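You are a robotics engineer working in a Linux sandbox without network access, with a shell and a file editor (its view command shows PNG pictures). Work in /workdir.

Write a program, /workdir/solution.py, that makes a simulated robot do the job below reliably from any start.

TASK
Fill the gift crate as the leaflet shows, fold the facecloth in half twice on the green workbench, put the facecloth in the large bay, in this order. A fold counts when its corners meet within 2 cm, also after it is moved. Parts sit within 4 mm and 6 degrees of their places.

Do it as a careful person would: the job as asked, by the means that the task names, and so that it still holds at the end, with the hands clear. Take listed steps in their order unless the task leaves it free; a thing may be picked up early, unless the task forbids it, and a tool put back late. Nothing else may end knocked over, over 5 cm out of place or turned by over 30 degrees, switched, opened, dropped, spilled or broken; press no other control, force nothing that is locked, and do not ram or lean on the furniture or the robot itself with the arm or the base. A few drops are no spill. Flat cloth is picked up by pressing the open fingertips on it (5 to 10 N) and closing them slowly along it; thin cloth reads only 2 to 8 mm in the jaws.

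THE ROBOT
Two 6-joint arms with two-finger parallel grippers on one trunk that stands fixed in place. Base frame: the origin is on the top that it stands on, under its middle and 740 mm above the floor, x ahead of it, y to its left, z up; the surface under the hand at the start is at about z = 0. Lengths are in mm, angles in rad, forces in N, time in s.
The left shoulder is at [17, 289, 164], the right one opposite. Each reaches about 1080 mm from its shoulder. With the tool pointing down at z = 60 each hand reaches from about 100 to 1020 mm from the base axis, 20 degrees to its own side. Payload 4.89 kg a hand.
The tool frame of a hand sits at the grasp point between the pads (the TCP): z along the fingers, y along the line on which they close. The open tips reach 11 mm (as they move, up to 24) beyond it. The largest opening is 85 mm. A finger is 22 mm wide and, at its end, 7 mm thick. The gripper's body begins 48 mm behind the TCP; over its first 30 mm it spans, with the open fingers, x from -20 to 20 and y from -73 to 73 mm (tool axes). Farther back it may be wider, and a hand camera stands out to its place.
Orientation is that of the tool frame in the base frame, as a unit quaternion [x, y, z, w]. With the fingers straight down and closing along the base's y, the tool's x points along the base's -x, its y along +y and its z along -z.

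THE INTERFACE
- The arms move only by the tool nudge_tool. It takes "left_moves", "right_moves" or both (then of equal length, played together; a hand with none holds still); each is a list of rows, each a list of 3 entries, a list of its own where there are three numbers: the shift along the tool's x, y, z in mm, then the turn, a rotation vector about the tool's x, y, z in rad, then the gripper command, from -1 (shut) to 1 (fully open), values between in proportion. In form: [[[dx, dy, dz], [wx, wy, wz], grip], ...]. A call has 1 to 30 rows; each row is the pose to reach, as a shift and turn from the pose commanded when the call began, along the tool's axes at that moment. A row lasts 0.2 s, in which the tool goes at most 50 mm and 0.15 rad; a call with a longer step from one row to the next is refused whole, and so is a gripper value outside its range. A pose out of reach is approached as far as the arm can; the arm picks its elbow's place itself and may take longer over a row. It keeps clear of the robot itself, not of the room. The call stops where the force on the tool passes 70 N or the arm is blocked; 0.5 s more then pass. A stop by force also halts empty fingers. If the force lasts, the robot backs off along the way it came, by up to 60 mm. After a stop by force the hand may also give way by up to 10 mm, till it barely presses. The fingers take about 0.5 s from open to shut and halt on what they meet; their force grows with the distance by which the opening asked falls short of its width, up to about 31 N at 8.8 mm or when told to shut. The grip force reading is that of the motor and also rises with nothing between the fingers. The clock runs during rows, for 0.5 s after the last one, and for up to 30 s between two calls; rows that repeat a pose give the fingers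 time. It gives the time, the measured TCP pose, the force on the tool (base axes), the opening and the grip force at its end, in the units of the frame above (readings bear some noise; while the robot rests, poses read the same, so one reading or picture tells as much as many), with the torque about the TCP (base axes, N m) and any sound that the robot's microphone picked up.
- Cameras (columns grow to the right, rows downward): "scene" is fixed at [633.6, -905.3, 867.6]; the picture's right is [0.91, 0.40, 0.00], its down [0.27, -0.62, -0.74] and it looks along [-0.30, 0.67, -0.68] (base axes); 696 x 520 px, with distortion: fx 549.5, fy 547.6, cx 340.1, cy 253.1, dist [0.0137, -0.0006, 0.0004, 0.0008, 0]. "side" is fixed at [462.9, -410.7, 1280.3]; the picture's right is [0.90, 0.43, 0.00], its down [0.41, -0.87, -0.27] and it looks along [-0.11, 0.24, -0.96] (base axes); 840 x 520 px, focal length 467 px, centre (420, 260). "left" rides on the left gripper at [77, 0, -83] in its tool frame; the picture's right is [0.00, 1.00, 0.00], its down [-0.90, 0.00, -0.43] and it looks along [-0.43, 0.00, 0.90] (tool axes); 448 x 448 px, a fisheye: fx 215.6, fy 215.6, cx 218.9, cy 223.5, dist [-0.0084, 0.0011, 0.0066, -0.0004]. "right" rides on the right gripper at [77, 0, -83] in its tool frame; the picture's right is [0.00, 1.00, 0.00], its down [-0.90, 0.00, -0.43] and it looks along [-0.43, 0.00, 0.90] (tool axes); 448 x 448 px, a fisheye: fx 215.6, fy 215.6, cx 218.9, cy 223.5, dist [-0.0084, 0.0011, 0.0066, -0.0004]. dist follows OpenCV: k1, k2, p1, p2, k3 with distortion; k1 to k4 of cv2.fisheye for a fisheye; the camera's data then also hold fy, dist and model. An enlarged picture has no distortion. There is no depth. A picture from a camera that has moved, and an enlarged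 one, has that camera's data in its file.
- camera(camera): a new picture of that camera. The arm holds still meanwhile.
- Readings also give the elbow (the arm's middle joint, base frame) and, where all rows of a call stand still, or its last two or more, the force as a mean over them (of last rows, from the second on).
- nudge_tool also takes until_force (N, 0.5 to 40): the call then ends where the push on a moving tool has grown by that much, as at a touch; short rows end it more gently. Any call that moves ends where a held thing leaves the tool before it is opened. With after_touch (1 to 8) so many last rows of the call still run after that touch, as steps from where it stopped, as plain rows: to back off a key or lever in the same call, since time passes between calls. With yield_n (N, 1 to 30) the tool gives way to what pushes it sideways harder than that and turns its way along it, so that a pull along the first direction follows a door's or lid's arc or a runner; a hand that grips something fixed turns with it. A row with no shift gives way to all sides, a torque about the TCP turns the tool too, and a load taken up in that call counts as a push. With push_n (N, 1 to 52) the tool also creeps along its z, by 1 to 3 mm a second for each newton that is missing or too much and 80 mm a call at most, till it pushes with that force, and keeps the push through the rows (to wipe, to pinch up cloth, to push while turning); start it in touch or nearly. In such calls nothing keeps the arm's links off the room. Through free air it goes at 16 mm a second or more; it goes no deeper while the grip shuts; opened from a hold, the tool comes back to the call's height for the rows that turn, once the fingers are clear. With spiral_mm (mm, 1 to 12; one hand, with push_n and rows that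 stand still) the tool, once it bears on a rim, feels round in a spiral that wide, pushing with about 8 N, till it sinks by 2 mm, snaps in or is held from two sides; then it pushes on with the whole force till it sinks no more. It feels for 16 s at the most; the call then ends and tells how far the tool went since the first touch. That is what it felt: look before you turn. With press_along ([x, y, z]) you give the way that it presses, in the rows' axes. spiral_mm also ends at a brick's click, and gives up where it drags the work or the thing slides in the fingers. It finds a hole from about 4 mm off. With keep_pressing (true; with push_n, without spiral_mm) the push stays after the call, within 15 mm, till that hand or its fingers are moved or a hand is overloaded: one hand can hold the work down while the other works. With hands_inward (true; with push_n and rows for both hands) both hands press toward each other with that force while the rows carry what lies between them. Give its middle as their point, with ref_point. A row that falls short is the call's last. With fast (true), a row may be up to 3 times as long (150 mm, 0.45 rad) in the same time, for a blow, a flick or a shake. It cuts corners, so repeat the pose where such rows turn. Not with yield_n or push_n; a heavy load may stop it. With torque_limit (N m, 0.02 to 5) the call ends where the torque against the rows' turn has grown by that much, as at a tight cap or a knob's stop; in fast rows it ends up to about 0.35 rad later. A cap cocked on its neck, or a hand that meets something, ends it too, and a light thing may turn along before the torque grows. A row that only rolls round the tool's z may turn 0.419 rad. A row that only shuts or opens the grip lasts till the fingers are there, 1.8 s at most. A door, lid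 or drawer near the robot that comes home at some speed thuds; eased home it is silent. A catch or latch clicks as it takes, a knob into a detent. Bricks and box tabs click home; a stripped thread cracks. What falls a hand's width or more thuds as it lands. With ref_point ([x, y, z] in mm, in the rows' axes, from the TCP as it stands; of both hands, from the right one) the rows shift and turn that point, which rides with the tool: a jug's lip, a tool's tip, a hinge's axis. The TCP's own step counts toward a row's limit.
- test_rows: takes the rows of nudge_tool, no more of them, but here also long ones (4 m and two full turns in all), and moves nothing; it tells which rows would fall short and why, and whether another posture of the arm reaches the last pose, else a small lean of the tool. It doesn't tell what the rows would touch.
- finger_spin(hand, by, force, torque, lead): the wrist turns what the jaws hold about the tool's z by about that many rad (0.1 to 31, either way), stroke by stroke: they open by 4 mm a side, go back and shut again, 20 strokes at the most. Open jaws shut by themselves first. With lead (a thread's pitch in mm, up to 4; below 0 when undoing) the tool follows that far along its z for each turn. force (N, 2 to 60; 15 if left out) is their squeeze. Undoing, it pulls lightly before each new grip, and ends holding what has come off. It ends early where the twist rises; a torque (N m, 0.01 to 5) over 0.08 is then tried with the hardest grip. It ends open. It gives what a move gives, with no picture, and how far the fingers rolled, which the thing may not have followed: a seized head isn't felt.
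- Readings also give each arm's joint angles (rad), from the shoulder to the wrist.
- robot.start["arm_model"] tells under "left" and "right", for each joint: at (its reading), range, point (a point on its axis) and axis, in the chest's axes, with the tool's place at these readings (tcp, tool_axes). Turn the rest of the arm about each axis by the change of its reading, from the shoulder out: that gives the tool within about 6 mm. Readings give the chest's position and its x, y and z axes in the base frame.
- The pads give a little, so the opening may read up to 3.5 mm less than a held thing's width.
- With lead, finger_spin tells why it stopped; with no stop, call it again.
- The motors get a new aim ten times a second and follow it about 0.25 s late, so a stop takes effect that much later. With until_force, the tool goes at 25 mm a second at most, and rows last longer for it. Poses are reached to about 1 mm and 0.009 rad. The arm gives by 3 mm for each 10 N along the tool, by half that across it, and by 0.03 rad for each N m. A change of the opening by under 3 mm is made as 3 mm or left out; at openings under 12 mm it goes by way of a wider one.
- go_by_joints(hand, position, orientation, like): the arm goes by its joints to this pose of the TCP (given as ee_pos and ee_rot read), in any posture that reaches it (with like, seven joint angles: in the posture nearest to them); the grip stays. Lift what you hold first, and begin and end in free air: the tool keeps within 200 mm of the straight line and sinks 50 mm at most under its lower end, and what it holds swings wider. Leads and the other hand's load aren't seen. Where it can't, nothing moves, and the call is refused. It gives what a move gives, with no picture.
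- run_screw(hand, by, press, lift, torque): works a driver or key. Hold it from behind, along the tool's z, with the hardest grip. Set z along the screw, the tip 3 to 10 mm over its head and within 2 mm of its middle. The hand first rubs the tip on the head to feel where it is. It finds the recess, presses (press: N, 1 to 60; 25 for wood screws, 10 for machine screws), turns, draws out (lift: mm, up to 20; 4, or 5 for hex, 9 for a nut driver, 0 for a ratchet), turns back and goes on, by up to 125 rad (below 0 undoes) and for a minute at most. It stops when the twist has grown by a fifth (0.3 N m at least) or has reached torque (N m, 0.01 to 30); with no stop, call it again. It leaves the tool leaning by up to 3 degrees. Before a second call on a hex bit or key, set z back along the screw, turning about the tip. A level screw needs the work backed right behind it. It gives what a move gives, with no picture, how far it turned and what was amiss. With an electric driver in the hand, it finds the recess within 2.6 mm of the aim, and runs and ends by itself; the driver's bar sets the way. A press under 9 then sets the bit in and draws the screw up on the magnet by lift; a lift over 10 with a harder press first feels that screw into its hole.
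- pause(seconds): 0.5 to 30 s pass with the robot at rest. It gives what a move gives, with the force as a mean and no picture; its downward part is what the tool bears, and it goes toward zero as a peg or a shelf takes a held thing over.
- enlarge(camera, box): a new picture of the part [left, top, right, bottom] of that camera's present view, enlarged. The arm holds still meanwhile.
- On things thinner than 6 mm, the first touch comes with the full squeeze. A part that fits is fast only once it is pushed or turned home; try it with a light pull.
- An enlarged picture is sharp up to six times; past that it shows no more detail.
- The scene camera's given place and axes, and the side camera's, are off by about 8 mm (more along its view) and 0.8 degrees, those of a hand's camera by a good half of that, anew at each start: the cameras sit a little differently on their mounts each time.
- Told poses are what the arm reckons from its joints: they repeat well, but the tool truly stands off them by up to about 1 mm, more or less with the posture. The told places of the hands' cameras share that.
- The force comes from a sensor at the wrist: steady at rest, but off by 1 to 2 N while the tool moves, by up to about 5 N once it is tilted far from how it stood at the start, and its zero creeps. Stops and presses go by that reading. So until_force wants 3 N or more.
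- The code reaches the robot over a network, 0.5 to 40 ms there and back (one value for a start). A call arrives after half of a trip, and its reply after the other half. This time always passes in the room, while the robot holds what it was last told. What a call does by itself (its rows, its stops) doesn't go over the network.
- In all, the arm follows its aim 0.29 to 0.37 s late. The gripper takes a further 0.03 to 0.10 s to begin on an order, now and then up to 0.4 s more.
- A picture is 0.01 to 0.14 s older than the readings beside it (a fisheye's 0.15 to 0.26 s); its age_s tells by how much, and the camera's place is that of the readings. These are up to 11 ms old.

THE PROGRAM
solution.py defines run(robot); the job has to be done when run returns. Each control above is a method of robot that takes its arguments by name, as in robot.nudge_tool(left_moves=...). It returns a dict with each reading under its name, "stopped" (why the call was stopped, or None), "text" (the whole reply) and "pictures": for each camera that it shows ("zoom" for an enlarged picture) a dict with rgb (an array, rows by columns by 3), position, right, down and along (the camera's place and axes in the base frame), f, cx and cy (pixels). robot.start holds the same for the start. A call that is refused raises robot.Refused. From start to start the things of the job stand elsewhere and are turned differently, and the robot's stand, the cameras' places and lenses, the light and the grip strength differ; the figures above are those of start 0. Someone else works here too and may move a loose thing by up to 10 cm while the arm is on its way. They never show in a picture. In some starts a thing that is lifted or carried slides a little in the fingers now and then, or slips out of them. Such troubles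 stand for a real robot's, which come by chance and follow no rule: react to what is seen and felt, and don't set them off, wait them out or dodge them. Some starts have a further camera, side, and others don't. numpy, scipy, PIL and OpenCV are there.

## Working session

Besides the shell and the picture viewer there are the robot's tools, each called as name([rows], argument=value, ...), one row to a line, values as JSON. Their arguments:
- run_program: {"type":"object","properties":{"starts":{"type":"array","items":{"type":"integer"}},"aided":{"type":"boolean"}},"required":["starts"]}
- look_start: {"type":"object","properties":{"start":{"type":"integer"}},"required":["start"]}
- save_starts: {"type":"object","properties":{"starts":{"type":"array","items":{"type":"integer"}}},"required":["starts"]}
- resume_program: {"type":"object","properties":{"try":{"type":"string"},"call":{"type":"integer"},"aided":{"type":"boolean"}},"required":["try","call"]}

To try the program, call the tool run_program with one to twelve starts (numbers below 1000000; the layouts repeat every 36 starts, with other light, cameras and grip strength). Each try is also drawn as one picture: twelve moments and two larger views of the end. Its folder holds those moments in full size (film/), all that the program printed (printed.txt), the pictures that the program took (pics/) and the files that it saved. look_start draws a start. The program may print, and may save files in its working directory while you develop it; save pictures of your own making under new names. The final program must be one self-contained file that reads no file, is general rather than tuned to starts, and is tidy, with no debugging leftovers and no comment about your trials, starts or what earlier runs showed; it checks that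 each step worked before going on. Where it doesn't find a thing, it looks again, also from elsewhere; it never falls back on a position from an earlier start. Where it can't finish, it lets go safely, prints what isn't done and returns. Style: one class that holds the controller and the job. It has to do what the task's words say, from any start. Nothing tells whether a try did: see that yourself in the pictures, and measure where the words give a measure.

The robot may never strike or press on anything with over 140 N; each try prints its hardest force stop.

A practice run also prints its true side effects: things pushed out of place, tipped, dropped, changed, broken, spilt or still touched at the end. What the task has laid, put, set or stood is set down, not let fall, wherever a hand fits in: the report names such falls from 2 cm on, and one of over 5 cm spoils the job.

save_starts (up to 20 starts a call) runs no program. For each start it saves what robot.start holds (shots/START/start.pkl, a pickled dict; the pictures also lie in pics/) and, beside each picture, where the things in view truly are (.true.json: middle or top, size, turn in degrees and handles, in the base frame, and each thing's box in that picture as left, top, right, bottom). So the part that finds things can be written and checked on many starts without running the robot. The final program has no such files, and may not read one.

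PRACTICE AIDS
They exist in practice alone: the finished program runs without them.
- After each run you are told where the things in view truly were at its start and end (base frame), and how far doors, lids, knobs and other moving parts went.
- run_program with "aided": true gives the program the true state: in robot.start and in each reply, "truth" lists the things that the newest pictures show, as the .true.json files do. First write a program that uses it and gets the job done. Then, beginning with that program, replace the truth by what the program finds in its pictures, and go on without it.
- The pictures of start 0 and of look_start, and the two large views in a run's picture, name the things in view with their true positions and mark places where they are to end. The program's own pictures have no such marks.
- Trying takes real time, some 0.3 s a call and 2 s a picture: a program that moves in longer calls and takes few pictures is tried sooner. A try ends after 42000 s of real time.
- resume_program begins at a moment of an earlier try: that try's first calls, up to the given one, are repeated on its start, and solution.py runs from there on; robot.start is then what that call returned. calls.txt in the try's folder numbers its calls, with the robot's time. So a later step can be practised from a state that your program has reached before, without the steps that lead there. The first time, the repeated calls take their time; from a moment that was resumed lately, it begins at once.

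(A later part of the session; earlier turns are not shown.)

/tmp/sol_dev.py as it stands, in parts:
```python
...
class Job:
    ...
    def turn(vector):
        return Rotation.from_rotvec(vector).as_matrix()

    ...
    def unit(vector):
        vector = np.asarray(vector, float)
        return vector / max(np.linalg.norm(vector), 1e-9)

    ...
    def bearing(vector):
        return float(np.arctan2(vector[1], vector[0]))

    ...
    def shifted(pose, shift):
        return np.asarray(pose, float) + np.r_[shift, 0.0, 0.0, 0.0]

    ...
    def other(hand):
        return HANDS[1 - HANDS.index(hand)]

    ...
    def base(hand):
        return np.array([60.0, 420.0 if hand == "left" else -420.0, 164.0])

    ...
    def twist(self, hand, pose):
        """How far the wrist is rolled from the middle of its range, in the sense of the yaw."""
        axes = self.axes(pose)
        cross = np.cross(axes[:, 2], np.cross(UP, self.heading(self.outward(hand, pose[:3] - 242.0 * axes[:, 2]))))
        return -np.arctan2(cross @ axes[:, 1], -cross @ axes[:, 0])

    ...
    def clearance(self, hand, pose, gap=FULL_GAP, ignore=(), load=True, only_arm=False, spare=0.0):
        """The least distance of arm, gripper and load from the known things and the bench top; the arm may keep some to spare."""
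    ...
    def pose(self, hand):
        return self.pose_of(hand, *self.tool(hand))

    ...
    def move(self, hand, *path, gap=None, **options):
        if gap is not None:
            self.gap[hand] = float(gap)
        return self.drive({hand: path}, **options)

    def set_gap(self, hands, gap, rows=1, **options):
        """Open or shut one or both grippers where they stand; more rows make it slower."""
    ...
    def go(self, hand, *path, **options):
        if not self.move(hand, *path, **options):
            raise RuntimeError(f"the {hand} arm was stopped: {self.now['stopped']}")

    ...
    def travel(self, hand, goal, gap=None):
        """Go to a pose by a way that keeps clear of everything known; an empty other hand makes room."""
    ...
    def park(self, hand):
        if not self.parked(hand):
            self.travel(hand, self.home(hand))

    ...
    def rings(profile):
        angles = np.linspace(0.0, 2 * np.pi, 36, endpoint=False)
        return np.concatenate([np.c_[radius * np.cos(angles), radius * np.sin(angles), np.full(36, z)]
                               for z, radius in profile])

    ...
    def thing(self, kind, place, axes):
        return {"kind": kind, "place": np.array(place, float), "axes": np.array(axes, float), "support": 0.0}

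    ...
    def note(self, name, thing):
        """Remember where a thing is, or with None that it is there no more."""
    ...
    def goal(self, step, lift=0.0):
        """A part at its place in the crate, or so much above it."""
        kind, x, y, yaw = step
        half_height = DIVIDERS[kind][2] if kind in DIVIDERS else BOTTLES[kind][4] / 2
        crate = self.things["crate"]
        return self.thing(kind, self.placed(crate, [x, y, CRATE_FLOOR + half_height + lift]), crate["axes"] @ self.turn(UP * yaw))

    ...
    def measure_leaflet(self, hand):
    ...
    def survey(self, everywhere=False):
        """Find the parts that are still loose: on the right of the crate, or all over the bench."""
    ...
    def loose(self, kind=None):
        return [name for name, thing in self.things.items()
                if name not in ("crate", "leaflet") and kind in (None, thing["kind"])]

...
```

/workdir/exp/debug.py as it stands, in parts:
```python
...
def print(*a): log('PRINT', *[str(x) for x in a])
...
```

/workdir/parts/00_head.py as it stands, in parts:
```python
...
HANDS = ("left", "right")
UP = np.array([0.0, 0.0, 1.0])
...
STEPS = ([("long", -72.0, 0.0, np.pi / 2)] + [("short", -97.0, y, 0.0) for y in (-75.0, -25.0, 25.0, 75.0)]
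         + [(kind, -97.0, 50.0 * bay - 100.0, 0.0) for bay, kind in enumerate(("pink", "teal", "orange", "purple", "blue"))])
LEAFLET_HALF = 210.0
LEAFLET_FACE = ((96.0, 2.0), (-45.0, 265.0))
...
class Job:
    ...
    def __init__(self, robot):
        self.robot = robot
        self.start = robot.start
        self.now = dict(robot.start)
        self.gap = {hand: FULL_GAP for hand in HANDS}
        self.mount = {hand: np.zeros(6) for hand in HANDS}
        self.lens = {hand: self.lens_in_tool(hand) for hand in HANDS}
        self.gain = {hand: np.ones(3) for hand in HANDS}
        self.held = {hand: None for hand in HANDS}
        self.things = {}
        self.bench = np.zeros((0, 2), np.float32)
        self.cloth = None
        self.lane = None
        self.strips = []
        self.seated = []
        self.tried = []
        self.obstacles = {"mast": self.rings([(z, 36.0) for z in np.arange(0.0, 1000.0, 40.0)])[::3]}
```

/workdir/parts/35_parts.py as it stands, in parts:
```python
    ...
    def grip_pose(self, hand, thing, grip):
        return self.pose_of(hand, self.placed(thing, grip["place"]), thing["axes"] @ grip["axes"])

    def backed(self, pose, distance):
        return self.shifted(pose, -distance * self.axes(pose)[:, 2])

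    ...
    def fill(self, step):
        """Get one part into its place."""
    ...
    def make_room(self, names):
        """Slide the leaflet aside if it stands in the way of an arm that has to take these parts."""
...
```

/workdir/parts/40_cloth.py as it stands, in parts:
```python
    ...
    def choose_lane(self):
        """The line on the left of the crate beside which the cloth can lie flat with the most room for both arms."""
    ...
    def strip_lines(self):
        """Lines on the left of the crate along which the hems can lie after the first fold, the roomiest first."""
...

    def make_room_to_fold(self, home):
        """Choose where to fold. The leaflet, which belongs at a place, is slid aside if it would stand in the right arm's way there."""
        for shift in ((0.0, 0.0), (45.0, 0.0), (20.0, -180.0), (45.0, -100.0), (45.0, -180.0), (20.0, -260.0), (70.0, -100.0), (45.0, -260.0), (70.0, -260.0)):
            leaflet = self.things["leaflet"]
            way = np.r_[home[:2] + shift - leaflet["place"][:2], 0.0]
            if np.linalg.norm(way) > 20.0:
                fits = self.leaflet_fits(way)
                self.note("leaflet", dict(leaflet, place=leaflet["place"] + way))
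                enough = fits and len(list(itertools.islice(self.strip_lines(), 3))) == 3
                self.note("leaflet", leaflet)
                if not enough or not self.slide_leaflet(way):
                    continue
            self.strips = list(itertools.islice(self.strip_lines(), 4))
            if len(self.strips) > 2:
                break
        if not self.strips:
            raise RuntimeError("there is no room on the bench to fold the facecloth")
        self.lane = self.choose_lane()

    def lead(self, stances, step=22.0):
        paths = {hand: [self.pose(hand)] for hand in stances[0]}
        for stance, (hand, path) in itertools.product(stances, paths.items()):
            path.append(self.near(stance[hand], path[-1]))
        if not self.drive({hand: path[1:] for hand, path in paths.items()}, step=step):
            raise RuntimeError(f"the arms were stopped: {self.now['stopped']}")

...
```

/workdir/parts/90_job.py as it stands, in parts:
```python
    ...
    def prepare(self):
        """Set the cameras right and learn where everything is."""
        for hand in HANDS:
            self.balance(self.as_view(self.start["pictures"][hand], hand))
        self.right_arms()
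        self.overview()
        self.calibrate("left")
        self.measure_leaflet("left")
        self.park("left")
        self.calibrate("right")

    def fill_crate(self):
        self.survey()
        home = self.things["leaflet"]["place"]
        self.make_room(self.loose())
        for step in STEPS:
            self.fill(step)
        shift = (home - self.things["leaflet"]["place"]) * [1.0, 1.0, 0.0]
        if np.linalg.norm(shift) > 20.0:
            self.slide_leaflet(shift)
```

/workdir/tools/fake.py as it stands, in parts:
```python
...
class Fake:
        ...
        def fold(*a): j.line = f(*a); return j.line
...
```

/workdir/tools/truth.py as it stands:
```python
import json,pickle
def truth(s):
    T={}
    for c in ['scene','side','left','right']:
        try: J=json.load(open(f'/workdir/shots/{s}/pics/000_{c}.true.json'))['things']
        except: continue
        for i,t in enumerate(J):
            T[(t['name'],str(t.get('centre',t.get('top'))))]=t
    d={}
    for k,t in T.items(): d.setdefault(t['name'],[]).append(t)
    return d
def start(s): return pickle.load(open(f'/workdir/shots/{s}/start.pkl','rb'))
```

```bash
cd /workdir; cat exp/debug.py exp/c20.py tools/t_s.py tools/fake2.py tools/build.sh tools/var.py
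```

```text
import pickle, builtins, traceback, time, functools
_f = open('log.txt', 'w') if __name__ != 'solution' else None
def fmt(x):
    if isinstance(x, (np.ndarray, float, np.floating)): return np.round(x, 2).tolist()
    if isinstance(x, dict) and 'place' in x and 'kind' in x:
        return '%s@%s z%s yaw%.1f sup%.2f' % (x['kind'], np.round(x['place'], 1).tolist(), np.round(x['axes'][:, 2], 3).tolist(), np.degrees(np.arctan2(x['axes'][1, 0], x['axes'][0, 0])), x['support'])
    if isinstance(x, (list, tuple)) and len(x) < 8: return [fmt(y) for y in x]
    if isinstance(x, (str, int, bool, type(None), np.bool_)): return x
    return '..'
def log(*a): builtins.print(*[fmt(x) for x in a], file=_f, flush=True)
def print(*a): log('PRINT', *[str(x) for x in a])
class Dbg(Job):
    def __init__(s, robot):
        s.n = 0; s.calls = 0; s.truth = robot.start.get('truth'); s.tag = ''; s.depth = 0; s.stack = []
        super().__init__(robot)
        pickle.dump(robot.start, open('start.pkl', 'wb'))
    @classmethod
    def resume(cls, robot):
        import base64, zlib
        _, STATE, par = min(STATES, key=lambda v: abs(v[0] - robot.start['time_s'])); P.update(par); log('PARAM', str(par))
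        s = cls.__new__(cls); s.__dict__.update(pickle.loads(zlib.decompress(base64.b64decode(STATE))))
        s.robot = robot; s.n = 0; s.truth = robot.start.get('truth'); s.tag = ''; s.depth = 0; s.stack = []
        s.now.update(robot.start)
        return s
    def call(s, name, **a):
        r = super().call(name, **a); s.calls += 1
        if r.get('truth'): s.truth = r['truth']
        if r['stopped']: log('  ' * s.depth, 'STOP', s.calls, r['stopped'][r['stopped'].find(':') + 1:][:50], *[x for h in HANDS if h + '_moves' in a for x in (s.pose(h), r[h + '_force'])])
        for l in r['text'].split('\n'):
            if 'reach' in l and name == 'nudge_tool': log('SHORT', s.calls, l[:260], s.pose('left'), s.pose('right'))
            if 'sound' in l or 'hear' in l or 'thud' in l: log('SOUND', s.calls, l)
        return r
    def th(s, name):
        T = (s.truth['things'] if isinstance(s.truth, dict) else s.truth) or []
        return [t for t in T if name in t['name']]
    def look(s, hand, points=None, margin=0.0):
        v = super().look(hand, points, margin); s.n += 1
        v['id'] = s.n
        pickle.dump(dict(v, truth=s.truth, mount=dict(s.mount), gain=dict(s.gain), call=s.calls, tag=s.tag or '/'.join(s.stack), things=dict(s.things), held={h: s.held[h] and dict(s.held[h]) for h in HANDS}, seated=list(s.seated), now={k: x for k, x in s.now.items() if k not in ('pictures', 'truth')}), open('v%03d.pkl' % s.n, 'wb'))
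        return v
    def note(s, name, thing):
        if thing and not (s.stack and s.stack[-1] in ('make_room', 'slide_leaflet')):
            T = sorted(s.th(thing['kind']), key=lambda t: np.linalg.norm(np.array(t['centre']) - thing['place']))[:1]
            log('  ' * s.depth, 'note v%d' % s.n, name, thing, *['TRUE %s yaw %s tilt %s' % (t['centre'], t.get('yaw'), t.get('tilt')) for t in T])
        super().note(name, thing)
    def note_carried(s, hand, thing):
        T = sorted(s.th(thing['kind']), key=lambda t: np.linalg.norm(np.array(t['centre']) - thing['place']))[:1]
        log('  ' * s.depth, 'carried v%d' % s.n, thing, 'moved', thing['place'] - s.carried(hand)['place'], 'gap', s.opening(hand), *['TRUE %s yaw %s tilt %s' % (t['centre'], t.get('yaw'), t.get('tilt')) for t in T])
        super().note_carried(hand, thing)
    def set_gap(s, hands, gap, rows=1, **o):
        r = super().set_gap(hands, gap, rows, **o)
        if gap > 0 and getattr(s, 'snaps', 0) and rows > 2: s.snap('open')
        if gap == 0: log('  ' * s.depth, 'shut', *[x for h in ([hands] if isinstance(hands, str) else hands) for x in (s.pose(h), s.opening(h), r[h + '_force'])])
        return r
    def show(s, h, *a): log(s.calls, s.now['time_s'], *a, h, s.pose(h), s.now[h + '_force'], s.opening(h), s.now[h + '_grip_force'])
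    def save(s):
        pickle.dump({k: ({a: x for a, x in v.items() if a not in ('pictures', 'truth')} if k == 'now' else v) for k, v in s.__dict__.items() if k not in ('robot', 'start', 'n', 'calls', 'truth', 'tag', 'depth', 'stack')}, open('state%03d.pkl' % s.calls, 'wb'))
def traced(name):
    f = getattr(Job, name)
    def g(s, *a, **k):
        log('  ' * s.depth + '>', name, 'call', s.calls, 't', s.now['time_s'], *a, *([s.pose(a[0]), s.now[a[0] + '_torque']] if name in ('lower', 'rub') else [])); s.depth += 1; s.stack.append(name)
        if s.depth == 1: s.save()
        try:
            r = f(s, *a, **k)
            if r is not None: log('  ' * s.depth + '=', r)
            return r
        finally: s.depth -= 1; s.stack.pop()
    setattr(Dbg, name, g)
for _n in 'overview calibrate measure_leaflet survey make_room slide_leaflet fill pick take hand_over seat lower rub withdraw in_place find_crate_again'.split():
    if hasattr(Job, _n): traced(_n)

class Cl(Dbg):
    k = 0
    def snap(s, tag, half=230):
        if not s.snaps: return
        c = np.mean([s.tool(h)[0] for h in HANDS if h == 'left' or not s.parked(h)], axis=0); c[2] = max(c[2] - 110, 20); half = s.half
        v = s.as_view(s.scene, 'scene'); p = s.project(v, c); r = half * v['f'][0] / np.linalg.norm(c - v['place'])
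        box = [int(max(p[0] - r, 0)), int(max(p[1] - r, 0)), int(min(p[0] + r, 695)), int(min(p[1] + r, 519))]
        r = s.call('enlarge', camera='scene', box=box); s.k += 1
        cv2.imwrite('snap%02d_%s.jpg' % (s.k, tag), np.asarray(r['pictures']['zoom']['rgb'])[:, :, ::-1]); s.cl('snap ' + tag)
    def cl(s, tag):
        for t in s.th('facecloth'): log('CLOTH', tag, 'v%d' % s.n, 'call', s.calls, 't', s.now['time_s'], str(np.array(t['own_corners']).astype(int).tolist()).replace(' ', ''), t['lies_open'], t['top_z'])
        for t in s.th('leaflet'):
            if getattr(s, 'leaf', t['centre']) != t['centre']: log('LEAFLET MOVED', s.leaf, t['centre'])
            s.leaf = t['centre']
    def lead(s, stances, step=22.0):
        super().lead(stances, step); log('  lead', s.calls, *[x for h in stances[0] for x in (s.pose(h), s.now[h + '_force'], s.opening(h))])
        if s.gap['left'] < 30: s.snap('lead')
    def work_jaws(s, hands, *a, **k):
        super().work_jaws(hands, *a, **k); log('  jaws', s.calls, *[x for h in hands for x in (s.pose(h), s.now[h + '_force'], s.opening(h))]); s.snap('jaws')
    def see_cloth(s, *a, **k):
        o = super().see_cloth(*a, **k); s.cl('see'); s.quad(o); s.save(); return o
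    def report(s, *a): log('REPORT', *a); s.cl('report')
    snaps = False; half = 230
    def quad(s, o):
        Q, fill = s.rectangle(o); s.area = cv2.contourArea(o[:, :2].astype(np.float32)) / 9e4; s.filled = fill
        log('RECT', Q[:, :2].round(), np.linalg.norm(Q - np.roll(Q, -1, 0), axis=1), fill, s.area); return Q
    def begin(s, robot):
        s.scene = dict(robot.start['pictures']['scene'], rgb=np.zeros((2, 2, 3), np.uint8))
        s.prepare(); s.seated = list(STEPS); s.note('crate', s.things['crate']); s.park('right'); s.lane = s.choose_lane(); s.strips = list(itertools.islice(s.strip_lines(), 3)); log('LANE', s.lane, s.strips)
    def spread(s, o): log('STAGE spread'); s.snaps = False; super().spread(o)
    def tug(s, o, w): log('STAGE tug'); s.snaps = True; s.half = 260; super().tug(o, w); s.snaps = False
    def first_fold(s, Q):
        log('STAGE fold1'); s.snaps = s.film > 1; s.half = 190
        s.lower = super().first_fold(Q); log('STAGE strip'); s.snaps = False; return s.lower
    def second_fold(s, Q, *a):
        log('STAGE fold2'); s.snaps = s.film; s.half = 130
        s.line = super().second_fold(Q, *a); log('STAGE packet'); s.snaps = False; return s.line
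    def put_away(s, Q):
        s.half = 130; log('STAGE away'); s.snaps = s.film; super().put_away(Q); log('STAGE bay'); log('LINE', s.bearing(-s.things['crate']['axes'][:, 0])); s.snaps = False
    def begin_lead(s, plans, gap):
        r = super().begin_lead(plans, gap)
        if 'line' in r: log('LINE', r['line'][2]); log('LEAN', *[np.linalg.norm(q[3:5]) for q in r['stances'][0].values()])
        return r
    def in_reach(s, st):
        r = super().in_reach(st)
        if not r: log('PRINT out of reach')
        return r
    def let_cloth_go(s):
        import sys; log('PRINT', str(sys.exc_info()[1])); super().let_cloth_go()
    def stand_by(s):
        if s.now['time_s'] > s.until: raise TimeoutError('time')
        s.park('right')
    until = 1e9; film = False
    def side_views(s, c, hem, tail, tag):
        for a, h, r in ((0.0, 110, 150), (0.5, 110, 150), (-0.5, 110, 150), (1.3, 130, 130), (0.8, 200, 20)):
            eyes = [c + (np.cos(a + b) * hem + np.sin(a + b) * tail) * r + UP * (h + u) for u in (0, 40) for b in (0, .15, -.15)]
            v = s.look_from('left', eyes, s.patch(c + UP * 12, 35, 35), 10.0)
            if v: log('SIDE', tag, s.n, v[0]['place'] - c)

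class Ex(Cl):
    def snap(s, tag):
        if s.snaps:
            for h in HANDS[s.half < 150:]:
                p, A = s.tool(h)
                if p[2] > 62 and tag != 'end': return
                v = Job.look(s, h, [p + 10 * A[:, 2], p + 70 * A[:, 2]], 45.0); s.k += 1; cv2.imwrite('hand%02d_%s%s.jpg' % (s.k, h[0], tag), v['rgb'][:, :, ::-1])
            s.cl('snap ' + tag)
def run(robot):
    s = Ex(robot); s.film = 2
    try:
        s.begin(robot); c = s.things['crate']['place']
        V = min(VARIANTS, key=lambda v: np.hypot(v[0] - c[0], v[1] - c[1])); P.update(V[2]); log('PARAM', str(V[2]))
        for k in range(6):
            s.stand_by(); o = s.see_cloth(); hem = s.free_hem(o)
            try:
                if hem is None: s.spread(o)
                else: s.first_fold(hem); break
            except RuntimeError: s.let_cloth_go()
        else: raise RuntimeError('no strip')
        s.stand_by(); o = s.see_cloth(level=8.0)
        line = s.second_fold(s.facing(o, -s.heading(s.edge(s.lower)[2] + np.pi / 2)), s.lower)
        s.stand_by(); o = s.see_cloth(level=15.0)
        Q = s.facing(o, s.heading(line[2] + np.pi / 2)); s.film = 0
        s.side_views(s.facing(o, -s.heading(line[2] + np.pi / 2))[1], -s.heading(s.edge(s.lower)[2] + np.pi / 2), -s.heading(line[2] + np.pi / 2), 'packet')
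        s.put_away(Q); s.see_cloth(level=20.0)
    except Exception: log(traceback.format_exc())
    log('END', s.calls, s.now['time_s'])
from fake import *
import itertools
for s in map(int, sys.argv[1:]):
    j = cloth_scene(s); j.robot = Fake(j); j.now = dict(j.robot.st); L = j.things['leaflet']; o = ['%2d' % s]; t0 = time.time(); j.report = lambda *a: None
    j.measure_leaflet = lambda h: o.append('slid by ' + h)
    try:
        for h in S.HANDS: p = j.home(h); j.robot.st[h + '_ee_pos'] = list(p[:3]); j.robot.st[h + '_ee_rot'] = [0, 1, 0, 0]
        j.now = dict(j.robot.st)
        j.make_room_to_fold(L['place']); o += [(j.things['leaflet']['place'] - L['place'])[:2].round(), 'lane', j.lane.round(1), [x.round(1).tolist() for x in j.strips]]
        j.see_ends = lambda h, e, *a: e
        if len(sys.argv) < 9 or True:
            j.park('right'); lower = j.first_fold(j.free_hem(outl(j.ahead_of(j.lane, 296, 250)+ 0))) if j.free_hem(outl(j.ahead_of(j.lane, 296, 296))) is None else j.first_fold(j.free_hem(outl(j.ahead_of(j.lane, 296, 296)))); o.append('f1 %s' % j.edge(lower).round(1))
            j.park('right'); e = j.edge(lower); Q = j.ahead_of(e, 300, 143)
            o.append('unfold %d' % any(j.spread_plans([j.as_tips(*lower)], 13.0)))
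            j.second_fold(Q); j.park('right'); C = np.roll(j.ahead_of(j.moved_edge(e, -77), 146, 143), -1, 0)
            o.append('reopen %d %d' % tuple(any(j.spread_plans([j.as_tips(*p)], 13.0)) for p in ((C[2], C[3]), (C[3], C[0]))))
            j.put_away(C); o.append('away')
            back = (L['place'] - j.things['leaflet']['place']) * [1, 1, 0]
            if np.linalg.norm(back) > 20: o.append('back %s' % j.slide_leaflet(back))
    except RuntimeError as e: o.append('FAIL %s' % e)
    print(*o, '%.0fs' % (time.time() - t0), flush=True)
from fake import *
import itertools
s = int(sys.argv[1]); j = cloth_scene(s); j.robot = Fake(j); j.now = dict(j.robot.st); j.report = lambda *a: None
t0 = time.time(); j.lane = j.choose_lane(); j.strips = list(itertools.islice(j.strip_lines(), 3)); print(j.lane, j.strips, time.time() - t0)
j.see_ends = lambda h, e, *a: e; j.close_corner = lambda c, n, l: c[n]
heap = outl(j.ahead_of(j.moved_edge(j.lane, 0, 60, .3), 170, 150)); j.spread(heap); print('spread', time.time() - t0)
o = outl(j.ahead_of(j.lane, 296, 296)); lower = j.first_fold(j.free_hem(o)); print('f1', time.time() - t0)
e = j.edge(lower); line = j.second_fold(j.ahead_of(j.moved_edge(e, -5), 311, 143), lower); print('f2', time.time() - t0)
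o = outl(j.ahead_of(line, 146, 146)); j.put_away(j.facing(o, j.heading(line[2] + np.pi / 2))); j.tug(o, -j.heading(line[2] + np.pi / 2)); print('away', j.now['time_s'], time.time() - t0)
#!/bin/bash
# build.sh [experiment [state]]  -> solution.py
cd /workdir
if [ -n "$1" ]; then cat $(ls parts/*.py | grep -v 99_run) exp/debug.py ${2:+exp/state.py} exp/$1.py > solution.py; else cat parts/*.py > solution.py; fi
python3 -m py_compile solution.py && wc -l solution.py; date
# var.py "start:k=v,k=v" ...  -> exp/state.py
import sys; sys.path.insert(0,'/workdir/tools')
from truth import truth
V=[]
for a in sys.argv[1:]:
    s,_,kv=a.partition(':'); c=truth(int(s)%36)['pine gift crate'][0]['centre']
    V.append((c[0],c[1],{k:float(v) for k,v in (x.split('=') for x in kv.split(',') if x)}))
open('/workdir/exp/state.py','w').write('\nVARIANTS = %r\n'%V)
```

```bash
cd /workdir/tools; cat fake.py t_s2.py; python3 - <<'E'
from truth import truth
for s in (1,2,4,8,10,23,31,0,17,24):
    t=truth(s); print(s, *['%s %s %s %s'%(k[:9], [round(x) for x in v[0]['centre'][:2]], v[0].get('yaw'), [round(x) for x in v[0]['size']]) for k,v in t.items() if any(w in k for w in ('leaflet','crate','board','tray'))], sep=' | ')
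E
```

```text
# a kinematic stand-in robot for catching python errors in the cloth code: fake.py start
from t_lane import *
import importlib.util, traceback, pickle
from scipy.spatial.transform import Rotation as R
class Fake:
    class Refused(Exception): pass
    def __init__(f, j): f.j = j; f.st = {k: v for k, v in j.now.items() if k not in ('pictures', 'truth')}
    def test_rows(f, **k): return {'text': 'every row is in reach'}
    def nudge_tool(f, **k):
        for h in ('left', 'right'):
            if h + '_moves' in k:
                rows = k[h + '_moves']; assert 1 <= len(rows) <= 30
                last = np.zeros(3); lr = R.identity()
                for r in rows:
                    assert np.linalg.norm(np.array(r[0]) - last) <= 50.01, 'step'; assert (lr.inv() * R.from_rotvec(r[1])).magnitude() <= .1501, 'turn'; last = np.array(r[0]); lr = R.from_rotvec(r[1])
                A = R.from_quat(f.st[h + '_ee_rot']); r = rows[-1]
                f.st[h + '_ee_pos'] = list(np.array(f.st[h + '_ee_pos']) + A.apply(r[0])); f.st[h + '_ee_rot'] = list((A * R.from_rotvec(r[1])).as_quat()); f.st[h + '_finger_gap'] = max(6., (r[2] + 1) * 42.5)
                f.st['time_s'] += .1 * len(rows)
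        return dict(f.st, stopped=None, text='')
def outl(Q):
    return np.concatenate([np.linspace(a, b, int(np.linalg.norm(b - a) / 2), endpoint=False) for a, b in zip(Q, np.roll(Q, -1, 0))])
if __name__ == '__main__':
    if len(sys.argv) > 2:
        spec = importlib.util.spec_from_file_location('solution', '/workdir/solution.py'); S = importlib.util.module_from_spec(spec); spec.loader.exec_module(S)
    s = int(sys.argv[1]); j0 = cloth_scene(s); cls = getattr(S, 'Re', S.Job); j = cls.__new__(cls); j.__dict__.update(j0.__dict__); j.robot = Fake(j0); j.now = dict(j.robot.st)
    S._f = sys.stdout if len(sys.argv) > 2 else open('/dev/null', 'w'); j.calls = 0; j.n = 0; j.depth = 0; j.stack = []; j.truth = []; j.snap = lambda *a: None
    j.lane = pickle.load(open('/tmp/lane%d.pkl' % s, 'rb')); j.see_ends = lambda *a: np.zeros(3); seq = []
    heap = outl(j.ahead_of(j.moved_edge(j.lane, 0, 60, .3), 170, 150))
    def see(*a, **k):
        seq.append(1); n = len(seq)
        if n < 5: return heap
        if n == 5: return outl(j.ahead_of(j.lane, 296, 296))
        return outl(j.ahead_of(j.line, *((296, 142) if n == 6 else (146, 146))))
    j.see_cloth = see
    if cls is S.Job:
        f = j.fold
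        def fold(*a): j.line = f(*a); return j.line
        j.fold = fold
    t0 = time.time(); line = j.fold_cloth(); print('folded', len(seq), time.time() - t0)
    j.put_away(j.facing(see(), j.heading(line[2] + np.pi / 2))); print('away', j.now['time_s'])
    j.gap['left'] = 0.0
    j.let_cloth_go(); print(j.pose('left'))
from fake import *
import itertools
for s in map(int, sys.argv[1:]):
    j = cloth_scene(s); L = j.things['leaflet']; c = j.things['crate']['place']; print(s, L['place'][:2].round(), np.degrees(j.bearing(L['axes'][:, 0])).round(), c[:2].round())
    poses = [j.unwound('right', j.at([x, c[1] + 200, 25.], None, 0.8)) for x in (300., 450., 600.)]
    for dx in (0, 15, 30, 45, 60, 75):
        o = []
        for dy in range(0, -301, -30):
            d = np.array([dx, dy, 0.]); j.note('leaflet', L); f = j.leaflet_fits(d); j.note('leaflet', dict(L, place=L['place'] + d))
            o.append('%4d%s' % (min(j.clearance('right', p, only_arm=True) for p in poses), ' ' if f else 'x'))
        print('  ', '%2d' % dx, *o)
1 | pine gift [558, 6] 95.0 [258, 252, 40] | board of  [550, -280] 90.0 [220, 270, 16] | gift set  [236, -42] 76.0 [420, 193, 265]
2 | pine gift [516, -31] 78.0 [258, 252, 40] | board of  [500, -330] 90.0 [220, 270, 16] | gift set  [189, -76] 82.0 [420, 193, 265]
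4 | pine gift [554, 58] 89.0 [258, 252, 40] | board of  [550, -230] 90.0 [220, 270, 16] | gift set  [235, 39] 82.0 [420, 193, 265]
8 | pine gift [563, -36] 83.0 [258, 252, 40] | board of  [550, -330] 90.0 [220, 270, 16] | gift set  [212, -115] 86.0 [420, 193, 265]
10 | pine gift [568, -4] 92.0 [258, 252, 40] | board of  [550, -280] 90.0 [220, 270, 16] | gift set  [227, -20] 71.0 [420, 193, 265]
23 | pine gift [490, 40] 90.0 [258, 252, 40] | board of  [500, -230] 90.0 [220, 270, 16] | gift set  [185, -14] 94.0 [420, 193, 265]
31 | pine gift [571, 11] 82.0 [258, 252, 40] | board of  [550, -280] 90.0 [220, 270, 16] | gift set  [217, -9] 83.0 [420, 193, 265]
0 | pine gift [515, -50] 90.0 [258, 252, 40] | board of  [500, -330] 90.0 [220, 270, 16] | gift set  [212, -105] 80.0 [420, 193, 265]
17 | pine gift [562, -142] 87.0 [258, 252, 40] | board of  [550, -430] 90.0 [220, 270, 16] | gift set  [268, -194] 93.0 [420, 193, 265]
24 | pine gift [540, -10] 90.0 [258, 252, 40] | board of  [550, -280] 90.0 [220, 270, 16] | gift set  [238, -45] 108.0 [420, 193, 265]
```

```bash
cd /workdir; sed -n '329,389p' parts/35_parts.py; sed -n '21,32p;51,149p' parts/30_scene.py; sed -n '104,117p' parts/20_camera.py
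```

```text
    def in_place(self, hand, step):
        """Whether a part that has been let go is seen at its place."""
        goal = dict(self.goal(step), **{"hidden below": CRATE_RIM - 2.0})
        views = self.aligned_views(hand, self.corners(goal))
        goal.update(self.goal(step))
        thing = self.fit(goal, views, 5.0, SLACK_NEAR)
        top = UP * (goal["place"][2] - CRATE_FLOOR - self.things["crate"]["place"][2])
        return thing["support"] > 0.3 and np.abs(self.placed(thing, top) - self.placed(goal, top)).max() < 3.5

    def fill(self, step):
        """Get one part into its place."""
        self.tried = []
        for _ in range(6):
            try:
                hand = next((hand for hand in HANDS if self.held[hand]), None) or self.pick(step[0])
                if self.plan_seating(hand, step) is None:
                    hand = self.hand_over(hand)
                way = self.plan_seating(hand, step)
                if way is None:
                    raise RuntimeError(f"the {NAMES[step[0]]} cannot be held over its place")
                self.seat(hand, step, way)
                if not self.in_place(hand, step):
                    raise RuntimeError(f"the {NAMES[step[0]]} is not seen in its place")
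                self.seated.append(step)
                self.note("crate", self.things["crate"])
                return
            except RuntimeError as trouble:
                self.recover(trouble)
        raise RuntimeError(f"the {NAMES[step[0]]} is not in its place")

    def recover(self, trouble):
        """After a step that went wrong: see what the hands still hold, and lift them clear."""
        print("Trying again:", trouble)
        for hand in HANDS:
            try:
                if self.held[hand]:
                    self.check_hold(hand)
            except RuntimeError:
                pass
            pose = self.pose(hand)
            if pose[2] < 170.0:
                self.move(hand, self.backed(pose, 40.0), self.at(self.backed(pose, 40.0), 200.0, pose[5], pose[3:5]), step=20.0)

    # ------------------------------------------------------------------ the leaflet

    def make_room(self, names):
        """Slide the leaflet aside if it stands in the way of an arm that has to take these parts."""
        leaflet, cloud = self.things["leaflet"], self.obstacles["leaflet"]
        rooms = [self.plan_pick(name)["room"] for name in names]
        self.note("leaflet", None)
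        plans = [self.plan_pick(name) for name in names] if min(rooms, default=9.0) < 8.0 else []
        self.note("leaflet", leaflet)
        if not any(room < min(plan["room"], 8.0) - 2.0 for room, plan in zip(rooms, plans)):
            return
        arms = np.concatenate([self.arm_spheres(plan["hand"], self.backed(plan["pose"], back), plan["gap"])
                               for plan in plans if "pose" in plan for back in (0.0, 85.0)])
        for shift in sorted(itertools.product((0.0, -25.0, 25.0), np.arange(30.0, 200.0, 20.0), [0.0]), key=np.linalg.norm):
            if (cdist(arms[:, :3], cloud + shift) - arms[:, 3:]).min() > 14.0 and self.leaflet_fits(np.array(shift)):
                if self.slide_leaflet(np.array(shift)):
                    return

    def note(self, name, thing):
        """Remember where a thing is, or with None that it is there no more."""
        if thing is None:
            self.things.pop(name, None)
            self.obstacles.pop(name, None)
            return
        self.things[name] = thing
        self.obstacles[name] = self.placed(thing, self.surface(thing["kind"]))
        if name == "crate":
            for step in self.seated:
                self.obstacles[step] = self.placed(self.goal(step), self.surface(step[0]))

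    def widen_bench(self, view):
        """Add what a view shows of the green top to the known outline of the bench."""
        green = cv2.morphologyEx((self.shade(view, "bench") > 0.5).astype(np.uint8), cv2.MORPH_OPEN, np.ones((5, 5)))
        for contour in sorted(cv2.findContours(green, cv2.RETR_EXTERNAL, cv2.CHAIN_APPROX_SIMPLE)[0], key=cv2.contourArea)[-1:]:
            points = self.on_level(view, contour[:, 0], 0.0)[:, :2]
            points = np.r_[self.bench, points[np.abs(points).max(axis=1) < 900.0]].astype(np.float32)
            self.bench = cv2.convexHull(points)[:, 0]

    def bench_room(self, points):
        """How far the outermost of these points lies inside the edge of the bench."""
        return min(cv2.pointPolygonTest(self.bench, point[:2], True) for point in np.atleast_2d(points).tolist())

    def overview(self):
        """Find crate and leaflet from high above, from one place after another."""
        for hand, eye in (("left", (490.0, 120.0)), ("left", (600.0, -20.0)), ("right", (520.0, -250.0)), ("left", (450.0, 300.0))):
            pose = self.pose(hand)
            self.go(hand, self.at(pose, max(pose[2], 430.0), pose[5]))
            self.travel(hand, self.over(hand, eye, 540.0, 0.0, 0.3), gap=FULL_GAP)
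            view = self.look(hand)
            self.balance(view)
            self.widen_bench(view)
            for name, find in (("crate", self.find_crate), ("leaflet", self.find_leaflet)):
                if name not in self.things:
                    thing = find([view])
                    self.note(name, thing if thing["support"] > 0.45 else None)
            if "crate" in self.things and "leaflet" in self.things:
                return
        raise RuntimeError("the crate and the leaflet were not both found")

    def find_crate_again(self, hand):
        eyes = [self.things["crate"]["place"] + [30.0, y, 560.0] for y in (0.0, -80.0, 80.0)]
        for view in self.look_from(hand, eyes, self.rim(), 170.0):
            crate = self.find_crate([view])
            if crate["support"] > 0.45:
                self.note("crate", crate)
                return
        self.note("crate", None)
        self.overview()

    def calibrate(self, hand):
        """Find how a hand's camera truly sits, from views of the crate that all have to agree."""
        side = 1.0 if hand == "left" else -1.0
        for _ in range(3):
            views = []
            for x, y, z, yaw in ((-30.0, 150.0, 470.0, 0.2), (70.0, -110.0, 430.0, -1.4), (20.0, 0.0, 270.0, -2.9),
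                                 (10.0, 30.0, 260.0, -1.5), (0.0, 0.0, 265.0, 0.1), (10.0, 40.0, 330.0, 1.2)):
                eyes = [self.things["crate"]["place"] + [x + out, side * y, z + rise] for rise in (0.0, 50.0) for out in (0.0, 50.0)]
                views += self.look_from(hand, eyes, self.rim(), 25.0, [side * yaw, side * yaw * 0.8])
            self.mount[hand] = np.zeros(6)
            crate = self.fit(self.levelled(self.things["crate"]), views, 20.0, SLACK_LEVEL, calibrate=hand)
            if len(views) > 3 and min(self.fit(crate, [view], 1.5, SLACK_LEVEL)["support"] for view in views) > 0.5:
                self.note("crate", crate)
                return
            self.mount[hand] = np.zeros(6)
            self.find_crate_again(hand)
        raise RuntimeError(f"the {hand} camera could not be checked against the crate")

    def measure_leaflet(self, hand):
        for reach in (20.0, None):
            leaflet = self.things["leaflet"]
            eyes = [self.placed(leaflet, [x, y, 560.0]) for x in (260.0, 340.0) for y in (0.0, 100.0, -100.0)]
            views = self.look_from(hand, eyes, self.corners(leaflet), 25.0 if reach else 130.0)
            leaflet = self.fit(leaflet, views, reach, SLACK_COARSE) if reach or not views else self.find_leaflet(views)
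            if leaflet["support"] > 0.5:
                self.note("leaflet", self.levelled(self.fit(self.levelled(leaflet), views, 12.0, SLACK_LEVEL)))
                return

    def survey(self, everywhere=False):
        """Find the parts that are still loose: on the right of the crate, or all over the bench."""
        crate = self.things["crate"]["place"]
        right = self.patch([470.0, crate[1] - 330.0, 20.0], 290.0, 230.0)
        stations = [("right", right, (360.0, -60.0)), ("right", right, (610.0, 70.0)), ("right", right, (560.0, -130.0))]
        if everywhere:
            middle = self.patch([500.0, crate[1], 20.0], 260.0, 260.0)
            stations += [("right", right, (420.0, 90.0)), ("right", middle, (460.0, -100.0)), ("left", middle, (620.0, 30.0)),
                         ("left", middle, (450.0, 130.0))]
        views = []
        for hand, points, (x, y) in stations:
            eyes = [[x + out, points[4, 1] + y - aside, z] for z in (540.0, 480.0) for aside in (0.0, 80.0) for out in (0.0, -60.0)]
            views += self.look_from(hand, eyes, points, 20.0)
        for view in views:
            self.widen_bench(view)
        for name in self.loose():
            self.note(name, None)
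        wanted = [step[0] for step in STEPS if step not in self.seated]
        found = [self.find_bottle(kind, views) for kind in wanted if kind in BOTTLES]
        if any(kind in DIVIDERS for kind in wanted):
            found += [thing for thing in self.find_dividers(views)
                      if not any(self.inside(self.goal(step), thing["place"], 8.0) for step in self.seated)]
        for number, thing in enumerate(found):
            if thing and thing["kind"] in wanted:
                wanted.remove(thing["kind"])
                self.note(f"{thing['kind']} {number}", self.settled(thing, views, 8.0))
        if wanted and not everywhere:
            self.survey(everywhere=True)

    def loose(self, kind=None):
        return [name for name, thing in self.things.items()
                if name not in ("crate", "leaflet") and kind in (None, thing["kind"])]
                    if room > 5.0 and merit > best[0]:
                        best = (merit, pose)
        return best[1]

    def look_from(self, hand, eyes, points, margin, yaws=None):
        """An enlarged view of points from one of the eyes, as a list: empty if the hand can't get to any."""
        pose = self.vantage(hand, eyes, points, yaws)
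        if pose is None:
            return []
        try:
            self.travel(hand, pose, gap=FULL_GAP)
        except RuntimeError:
            return []
        return [self.look(hand, points, margin)]
```

```bash
cd /workdir; python3 - <<'E'
import re
p='parts/35_parts.py'; s=open(p).read()
i=s.index('        for shift in sorted(itertools.product((0.0, -25.0, 25.0)')
s=s[:i]+'''        for shift in sorted(itertools.product((0.0, -25.0, 25.0), np.arange(30.0, 200.0, 20.0), [0.0]), key=np.linalg.norm):
            if (cdist(arms[:, :3], cloud + shift) - arms[:, 3:]).min() > 14.0 and self.slide_leaflet(self.spot(leaflet) + shift):
                return

    def spot(self, thing):
        """Where a standing thing is on the bench and how it is turned."""
        return np.r_[thing["place"][:2], self.bearing(thing["axes"][:, 0])]

    def note_leaflet(self, spot):
        leaflet = self.things["leaflet"]
        self.note("leaflet", dict(leaflet, place=np.r_[spot[:2], leaflet["place"][2]], axes=self.turn(UP * spot[2])))
        return self.things["leaflet"]

    def leaflet_way(self, goal):
        """Spots that lead the leaflet to a goal while its foot keeps off all things and off the board beside the crate; None if there are none."""
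        start = self.spot(self.things["leaflet"])
        others = [cloud[cloud[:, 2] < 45.0] for name, cloud in self.obstacles.items() if name != "leaflet"]
        others += [self.rings([(0.0, 76.0)]) + self.base(hand) * [1.0, 1.0, 0.0] for hand in HANDS]
        others = np.concatenate(others + [self.things["crate"]["place"] + np.linspace([-135.0, -150.0, 0.0], [-135.0, -410.0, 0.0], 14)])

        def room(spot):
            local = (others - [*spot[:2], 0.0]) @ self.turn(UP * spot[2])
            return (np.abs(local[:, :2] - [6.0, 0.0]) - [LEAFLET_FACE[0][0], LEAFLET_HALF]).max(axis=1).min()

        wanted = min(room(start), room(self.leaflet_home), 8.0) - 2.0
        for via in ((start + goal) / 2, np.r_[goal[0], start[1], goal[2]], np.r_[start[0], goal[1], start[2]]):
            if all(room(spot) > wanted for end in (start, goal) for spot in np.linspace(via, end, 4)):
                return [start, via, goal]
        return None

    def plan_slide(self, way):
        """The hand that can best lead the leaflet along a way by its top edge, and its poses; None if neither can."""
        (front, foot), (back, top) = LEAFLET_FACE
        down = self.unit([front - back, 0.0, foot - top])
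        normal, best = np.cross(down, [0.0, 1.0, 0.0]), (-np.inf, None)
        for hand, y, swing, sign in itertools.product(HANDS, np.arange(-180.0, 181.0, 45.0), (0.0, 0.5, -0.5), (1.0, -1.0)):
            along = self.turn(swing * normal) @ down
            grip = {"place": np.array([back, y, top]) + 24.0 * (down - along), "axes": np.c_[np.cross(sign * normal, along), sign * normal, along]}
            poses, room = [], np.inf
            for spot in way[::-1]:
                poses.insert(0, self.grip_pose(hand, self.note_leaflet(spot), grip))
                room = min(room, *(self.clearance(hand, self.backed(poses[0], distance), only_arm=True) for distance in (0.0, 80.0)))
            merit = (min(room, 22.0) - abs(y) / 60.0 - 4.0 * abs(swing) - max(abs(self.twist(hand, pose)) for pose in poses)
                     - max(np.linalg.norm(poses[0][:3] - self.base(hand)) - 450.0, 0.0) / 50.0)
            if room > 8.0 and merit > best[0] and np.ptp(poses, axis=0)[5] < np.pi:
                best = (merit, (hand, poses))
        return best[1]

    def slide_leaflet(self, goal):
        """Take the leaflet by its top edge and slide it over the bench to a spot. False if that cannot be done."""
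        way = self.leaflet_way(goal)
        plan = way and self.plan_slide(way)
        if not plan:
            return False
        hand, poses = plan
        self.park(self.other(hand))
        self.travel(hand, self.backed(poses[0], 80.0), gap=50.0)
        self.go(hand, poses[0], step=15.0)
        self.set_gap(hand, 0.0, rows=6)
        if self.move(hand, *(self.shifted(pose, UP * 1.5) for pose in poses), poses[-1], step=10.0):
            self.note_leaflet(goal)
        self.set_gap(hand, 40.0, rows=3)
        self.go(hand, self.backed(self.pose(hand), 80.0), step=20.0)
        self.measure_leaflet(hand)
        return True

    def leaflet_is_at(self, spot):
        return np.abs((self.spot(self.things["leaflet"]) - spot) / [22.0, 22.0, 0.15]).max() < 1.0

    def return_leaflet(self):
        for _ in range(3):
            if self.leaflet_is_at(self.leaflet_home) or not self.slide_leaflet(self.leaflet_home):
                break
        if not self.leaflet_is_at(self.leaflet_home):
            raise RuntimeError("the leaflet is not back at its place")
'''
open(p,'w').write(s)
p='parts/40_cloth.py'; s=open(p).read()
i=s.index('    def make_room_to_fold'); k=s.index('    def lead(self')
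s=s[:i]+'''    def make_room_to_fold(self):
        """Choose where to fold. If the leaflet would be in the way there, it is slid to the right, just past the foot of that arm."""
        spots = [np.array([self.base("right")[0] + 178.0, self.leaflet_home[1] - aside, 0.0]) for aside in (110.0, 180.0, 50.0, 240.0)]
        for spot in [self.leaflet_home] + spots:
            if not self.leaflet_is_at(spot):
                leaflet, way = self.things["leaflet"], self.leaflet_way(spot)
                self.note_leaflet(spot)
                enough = way and len(list(itertools.islice(self.strip_lines(), 3))) == 3
                self.note("leaflet", leaflet)
                if not enough or not self.slide_leaflet(spot):
                    continue
            self.strips = list(itertools.islice(self.strip_lines(), 4))
            if len(self.strips) > 2:
                break
        self.strips = self.strips or list(itertools.islice(self.strip_lines(), 4))
        if not self.strips:
            raise RuntimeError("there is no room on the bench to fold the facecloth")
        self.lane = self.choose_lane()

'''+s[k:]
open(p,'w').write(s)
p='parts/90_job.py'; s=open(p).read()
s=s.replace('''        self.measure_leaflet("left")
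''','''        self.measure_leaflet("left")
        self.leaflet_home = self.spot(self.things["leaflet"])
''')
i=s.index('    def fill_crate')
s=s[:i]+'''    def fill_crate(self):
        self.survey()
        self.make_room(self.loose())
        for step in STEPS:
            self.fill(step)
'''
open(p,'w').write(s)
p='parts/00_head.py'; s=open(p).read()
s=s.replace("        self.cloth = None\n","        self.leaflet_home = None\n        self.cloth = None\n")
open(p,'w').write(s)
p='tools/t_s.py'; s=open(p).read()
s=s.replace("j.make_room_to_fold(L['place']);","j.leaflet_home = j.spot(L); j.make_room_to_fold();")
s=s.replace("""            back = (L['place'] - j.things['leaflet']['place']) * [1, 1, 0]
            if np.linalg.norm(back) > 20: o.append('back %s' % j.slide_leaflet(back))
""","            j.return_leaflet(); o.append('back')\n")
open(p,'w').write(s)
E
cat tools/t_lane.py | head -20; tools/build.sh; cd tools; (python3 t_s.py 1 23 2 8 > /tmp/a.txt 2>&1 &  python3 t_s.py 10 4 31 > /tmp/b.txt 2>&1; wait); cut -c1-260 /tmp/a.txt /tmp/b.txt
```

```text
from t_plan import *
def cloth_scene(s):
    j=scene(s)
    if 'leaflet' not in j.things: j.note('leaflet',j.thing('leaflet',j.things['crate']['place']+[-335,-45,0],j.turn([0,0,-0.12])))
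    for n in j.loose(): j.note(n,None)
    j.seated=list(S.STEPS); j.note('crate',j.things['crate'])
    wb=truth(s)['green workbench'][0]['top']; j.bench=cv2.convexHull(j.patch(np.array(wb),395,595)[:,:2].astype(np.float32))[:,0]
    return j
def rect(j,line,d,a=0): return np.array([j.by_edge(line,x,y) for x,y in ((-150,a),(150,a),(150,d),(-150,d))])
if __name__=='__main__':
  for s in map(int,sys.argv[1:]):
    j=cloth_scene(s)
    if j is None: continue
    t0=time.time(); j.choose_places(); t1=time.time()-t0; out=[]
    for a in (-117,117):
        out.append(int(bool(j.plan_lead([j.lane_station(j.lane,252,a,h) for h in (0,90)]+j.spread_path(j.lane,252)))))
    F=rect(j,j.lane,300); f1=[(lambda st:st and round(st[-2]['left'][3:5]@np.cross(S.UP,j.heading(j.lane[2]))[:2],1))(j.plan_first_fold(np.roll(F,1,0)+a*j.heading(j.lane[2]))) for a in (0,)]
    c=j.things['crate']['place']; out.append(int(j.lane[1]-c[1]))
    S2=np.array([j.by_edge(j.lane,x,y) for x,y in ((-70,300),(-70,0),(75,0),(75,300))]); S2=S2-60*j.heading(j.lane[2]); f2=j.plan_second_fold(np.concatenate([np.linspace(a,b,50) for a,b in zip(S2,np.roll(S2,-1,0))]),S2)
    print(s,j.lane.round(1),'spread',out,'f1',f1,'f2',f2 and [f2[k]['left'][3:5].round(1) for k in (0,-2)],'%.0f'%t1,flush=True)
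2140 solution.py
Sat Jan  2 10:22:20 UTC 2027
 1 slid by left [   2. -110.] lane [420. 186.   0.] [[400.0, 181.0, 0.0], [420.0, 261.0, -0.4], [400.0, 196.0, 0.0], [400.0, 166.0, 0.0]] f1 [400. 181.   0.] unfold 1 reopen 0 0 away slid by left back 84s
23 slid by right [  53. -110.] lane [440. 215.   0.] [[420.0, 230.0, -0.2], [440.0, 265.0, -0.4], [440.0, 245.0, -0.2], [440.0, 320.0, -0.6]] f1 [420.  230.   -0.2] unfold 1 reopen 0 0 away slid by right back 132s
 2 slid by left [  49. -110.] lane [400. 169.   0.] [[400.0, 149.0, 0.0], [400.0, 169.0, -0.2], [420.0, 164.0, -0.2], [420.0, 214.0, -0.4]] f1 [400. 149.   0.] unfold 1 reopen 0 0 away slid by left back 83s
 8 slid by right [  26. -110.] lane [400. 154.   0.] [[400.0, 149.0, 0.0], [380.0, 164.0, 0.0], [400.0, 164.0, 0.0], [400.0, 169.0, -0.2]] f1 [400. 149.   0.] unfold 1 reopen 0 0 away slid by right back 112s
10 slid by left [  11. -110.] lane [460. 176.   0.] [[420.0, 201.0, -0.2], [420.0, 156.0, 0.0], [400.0, 186.0, -0.2], [420.0, 171.0, 0.0]] f1 [420.  201.   -0.2] unfold 1 reopen 1 0 away slid by left back 108s
 4 slid by right [   3. -110.] lane [440. 223.   0.] [[440.0, 313.0, -0.4], [440.0, 338.0, -0.6], [440.0, 323.0, -0.6]] f1 [440.  313.   -0.4] unfold 1 reopen 0 0 away slid by right back 102s
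31 slid by right [  21. -110.] lane [440. 191.   0.] [[420.0, 216.0, -0.2], [420.0, 201.0, -0.2], [420.0, 231.0, -0.2], [420.0, 186.0, 0.0]] f1 [420.  216.   -0.2] unfold 1 reopen 0 0 away slid by right back 83s
```

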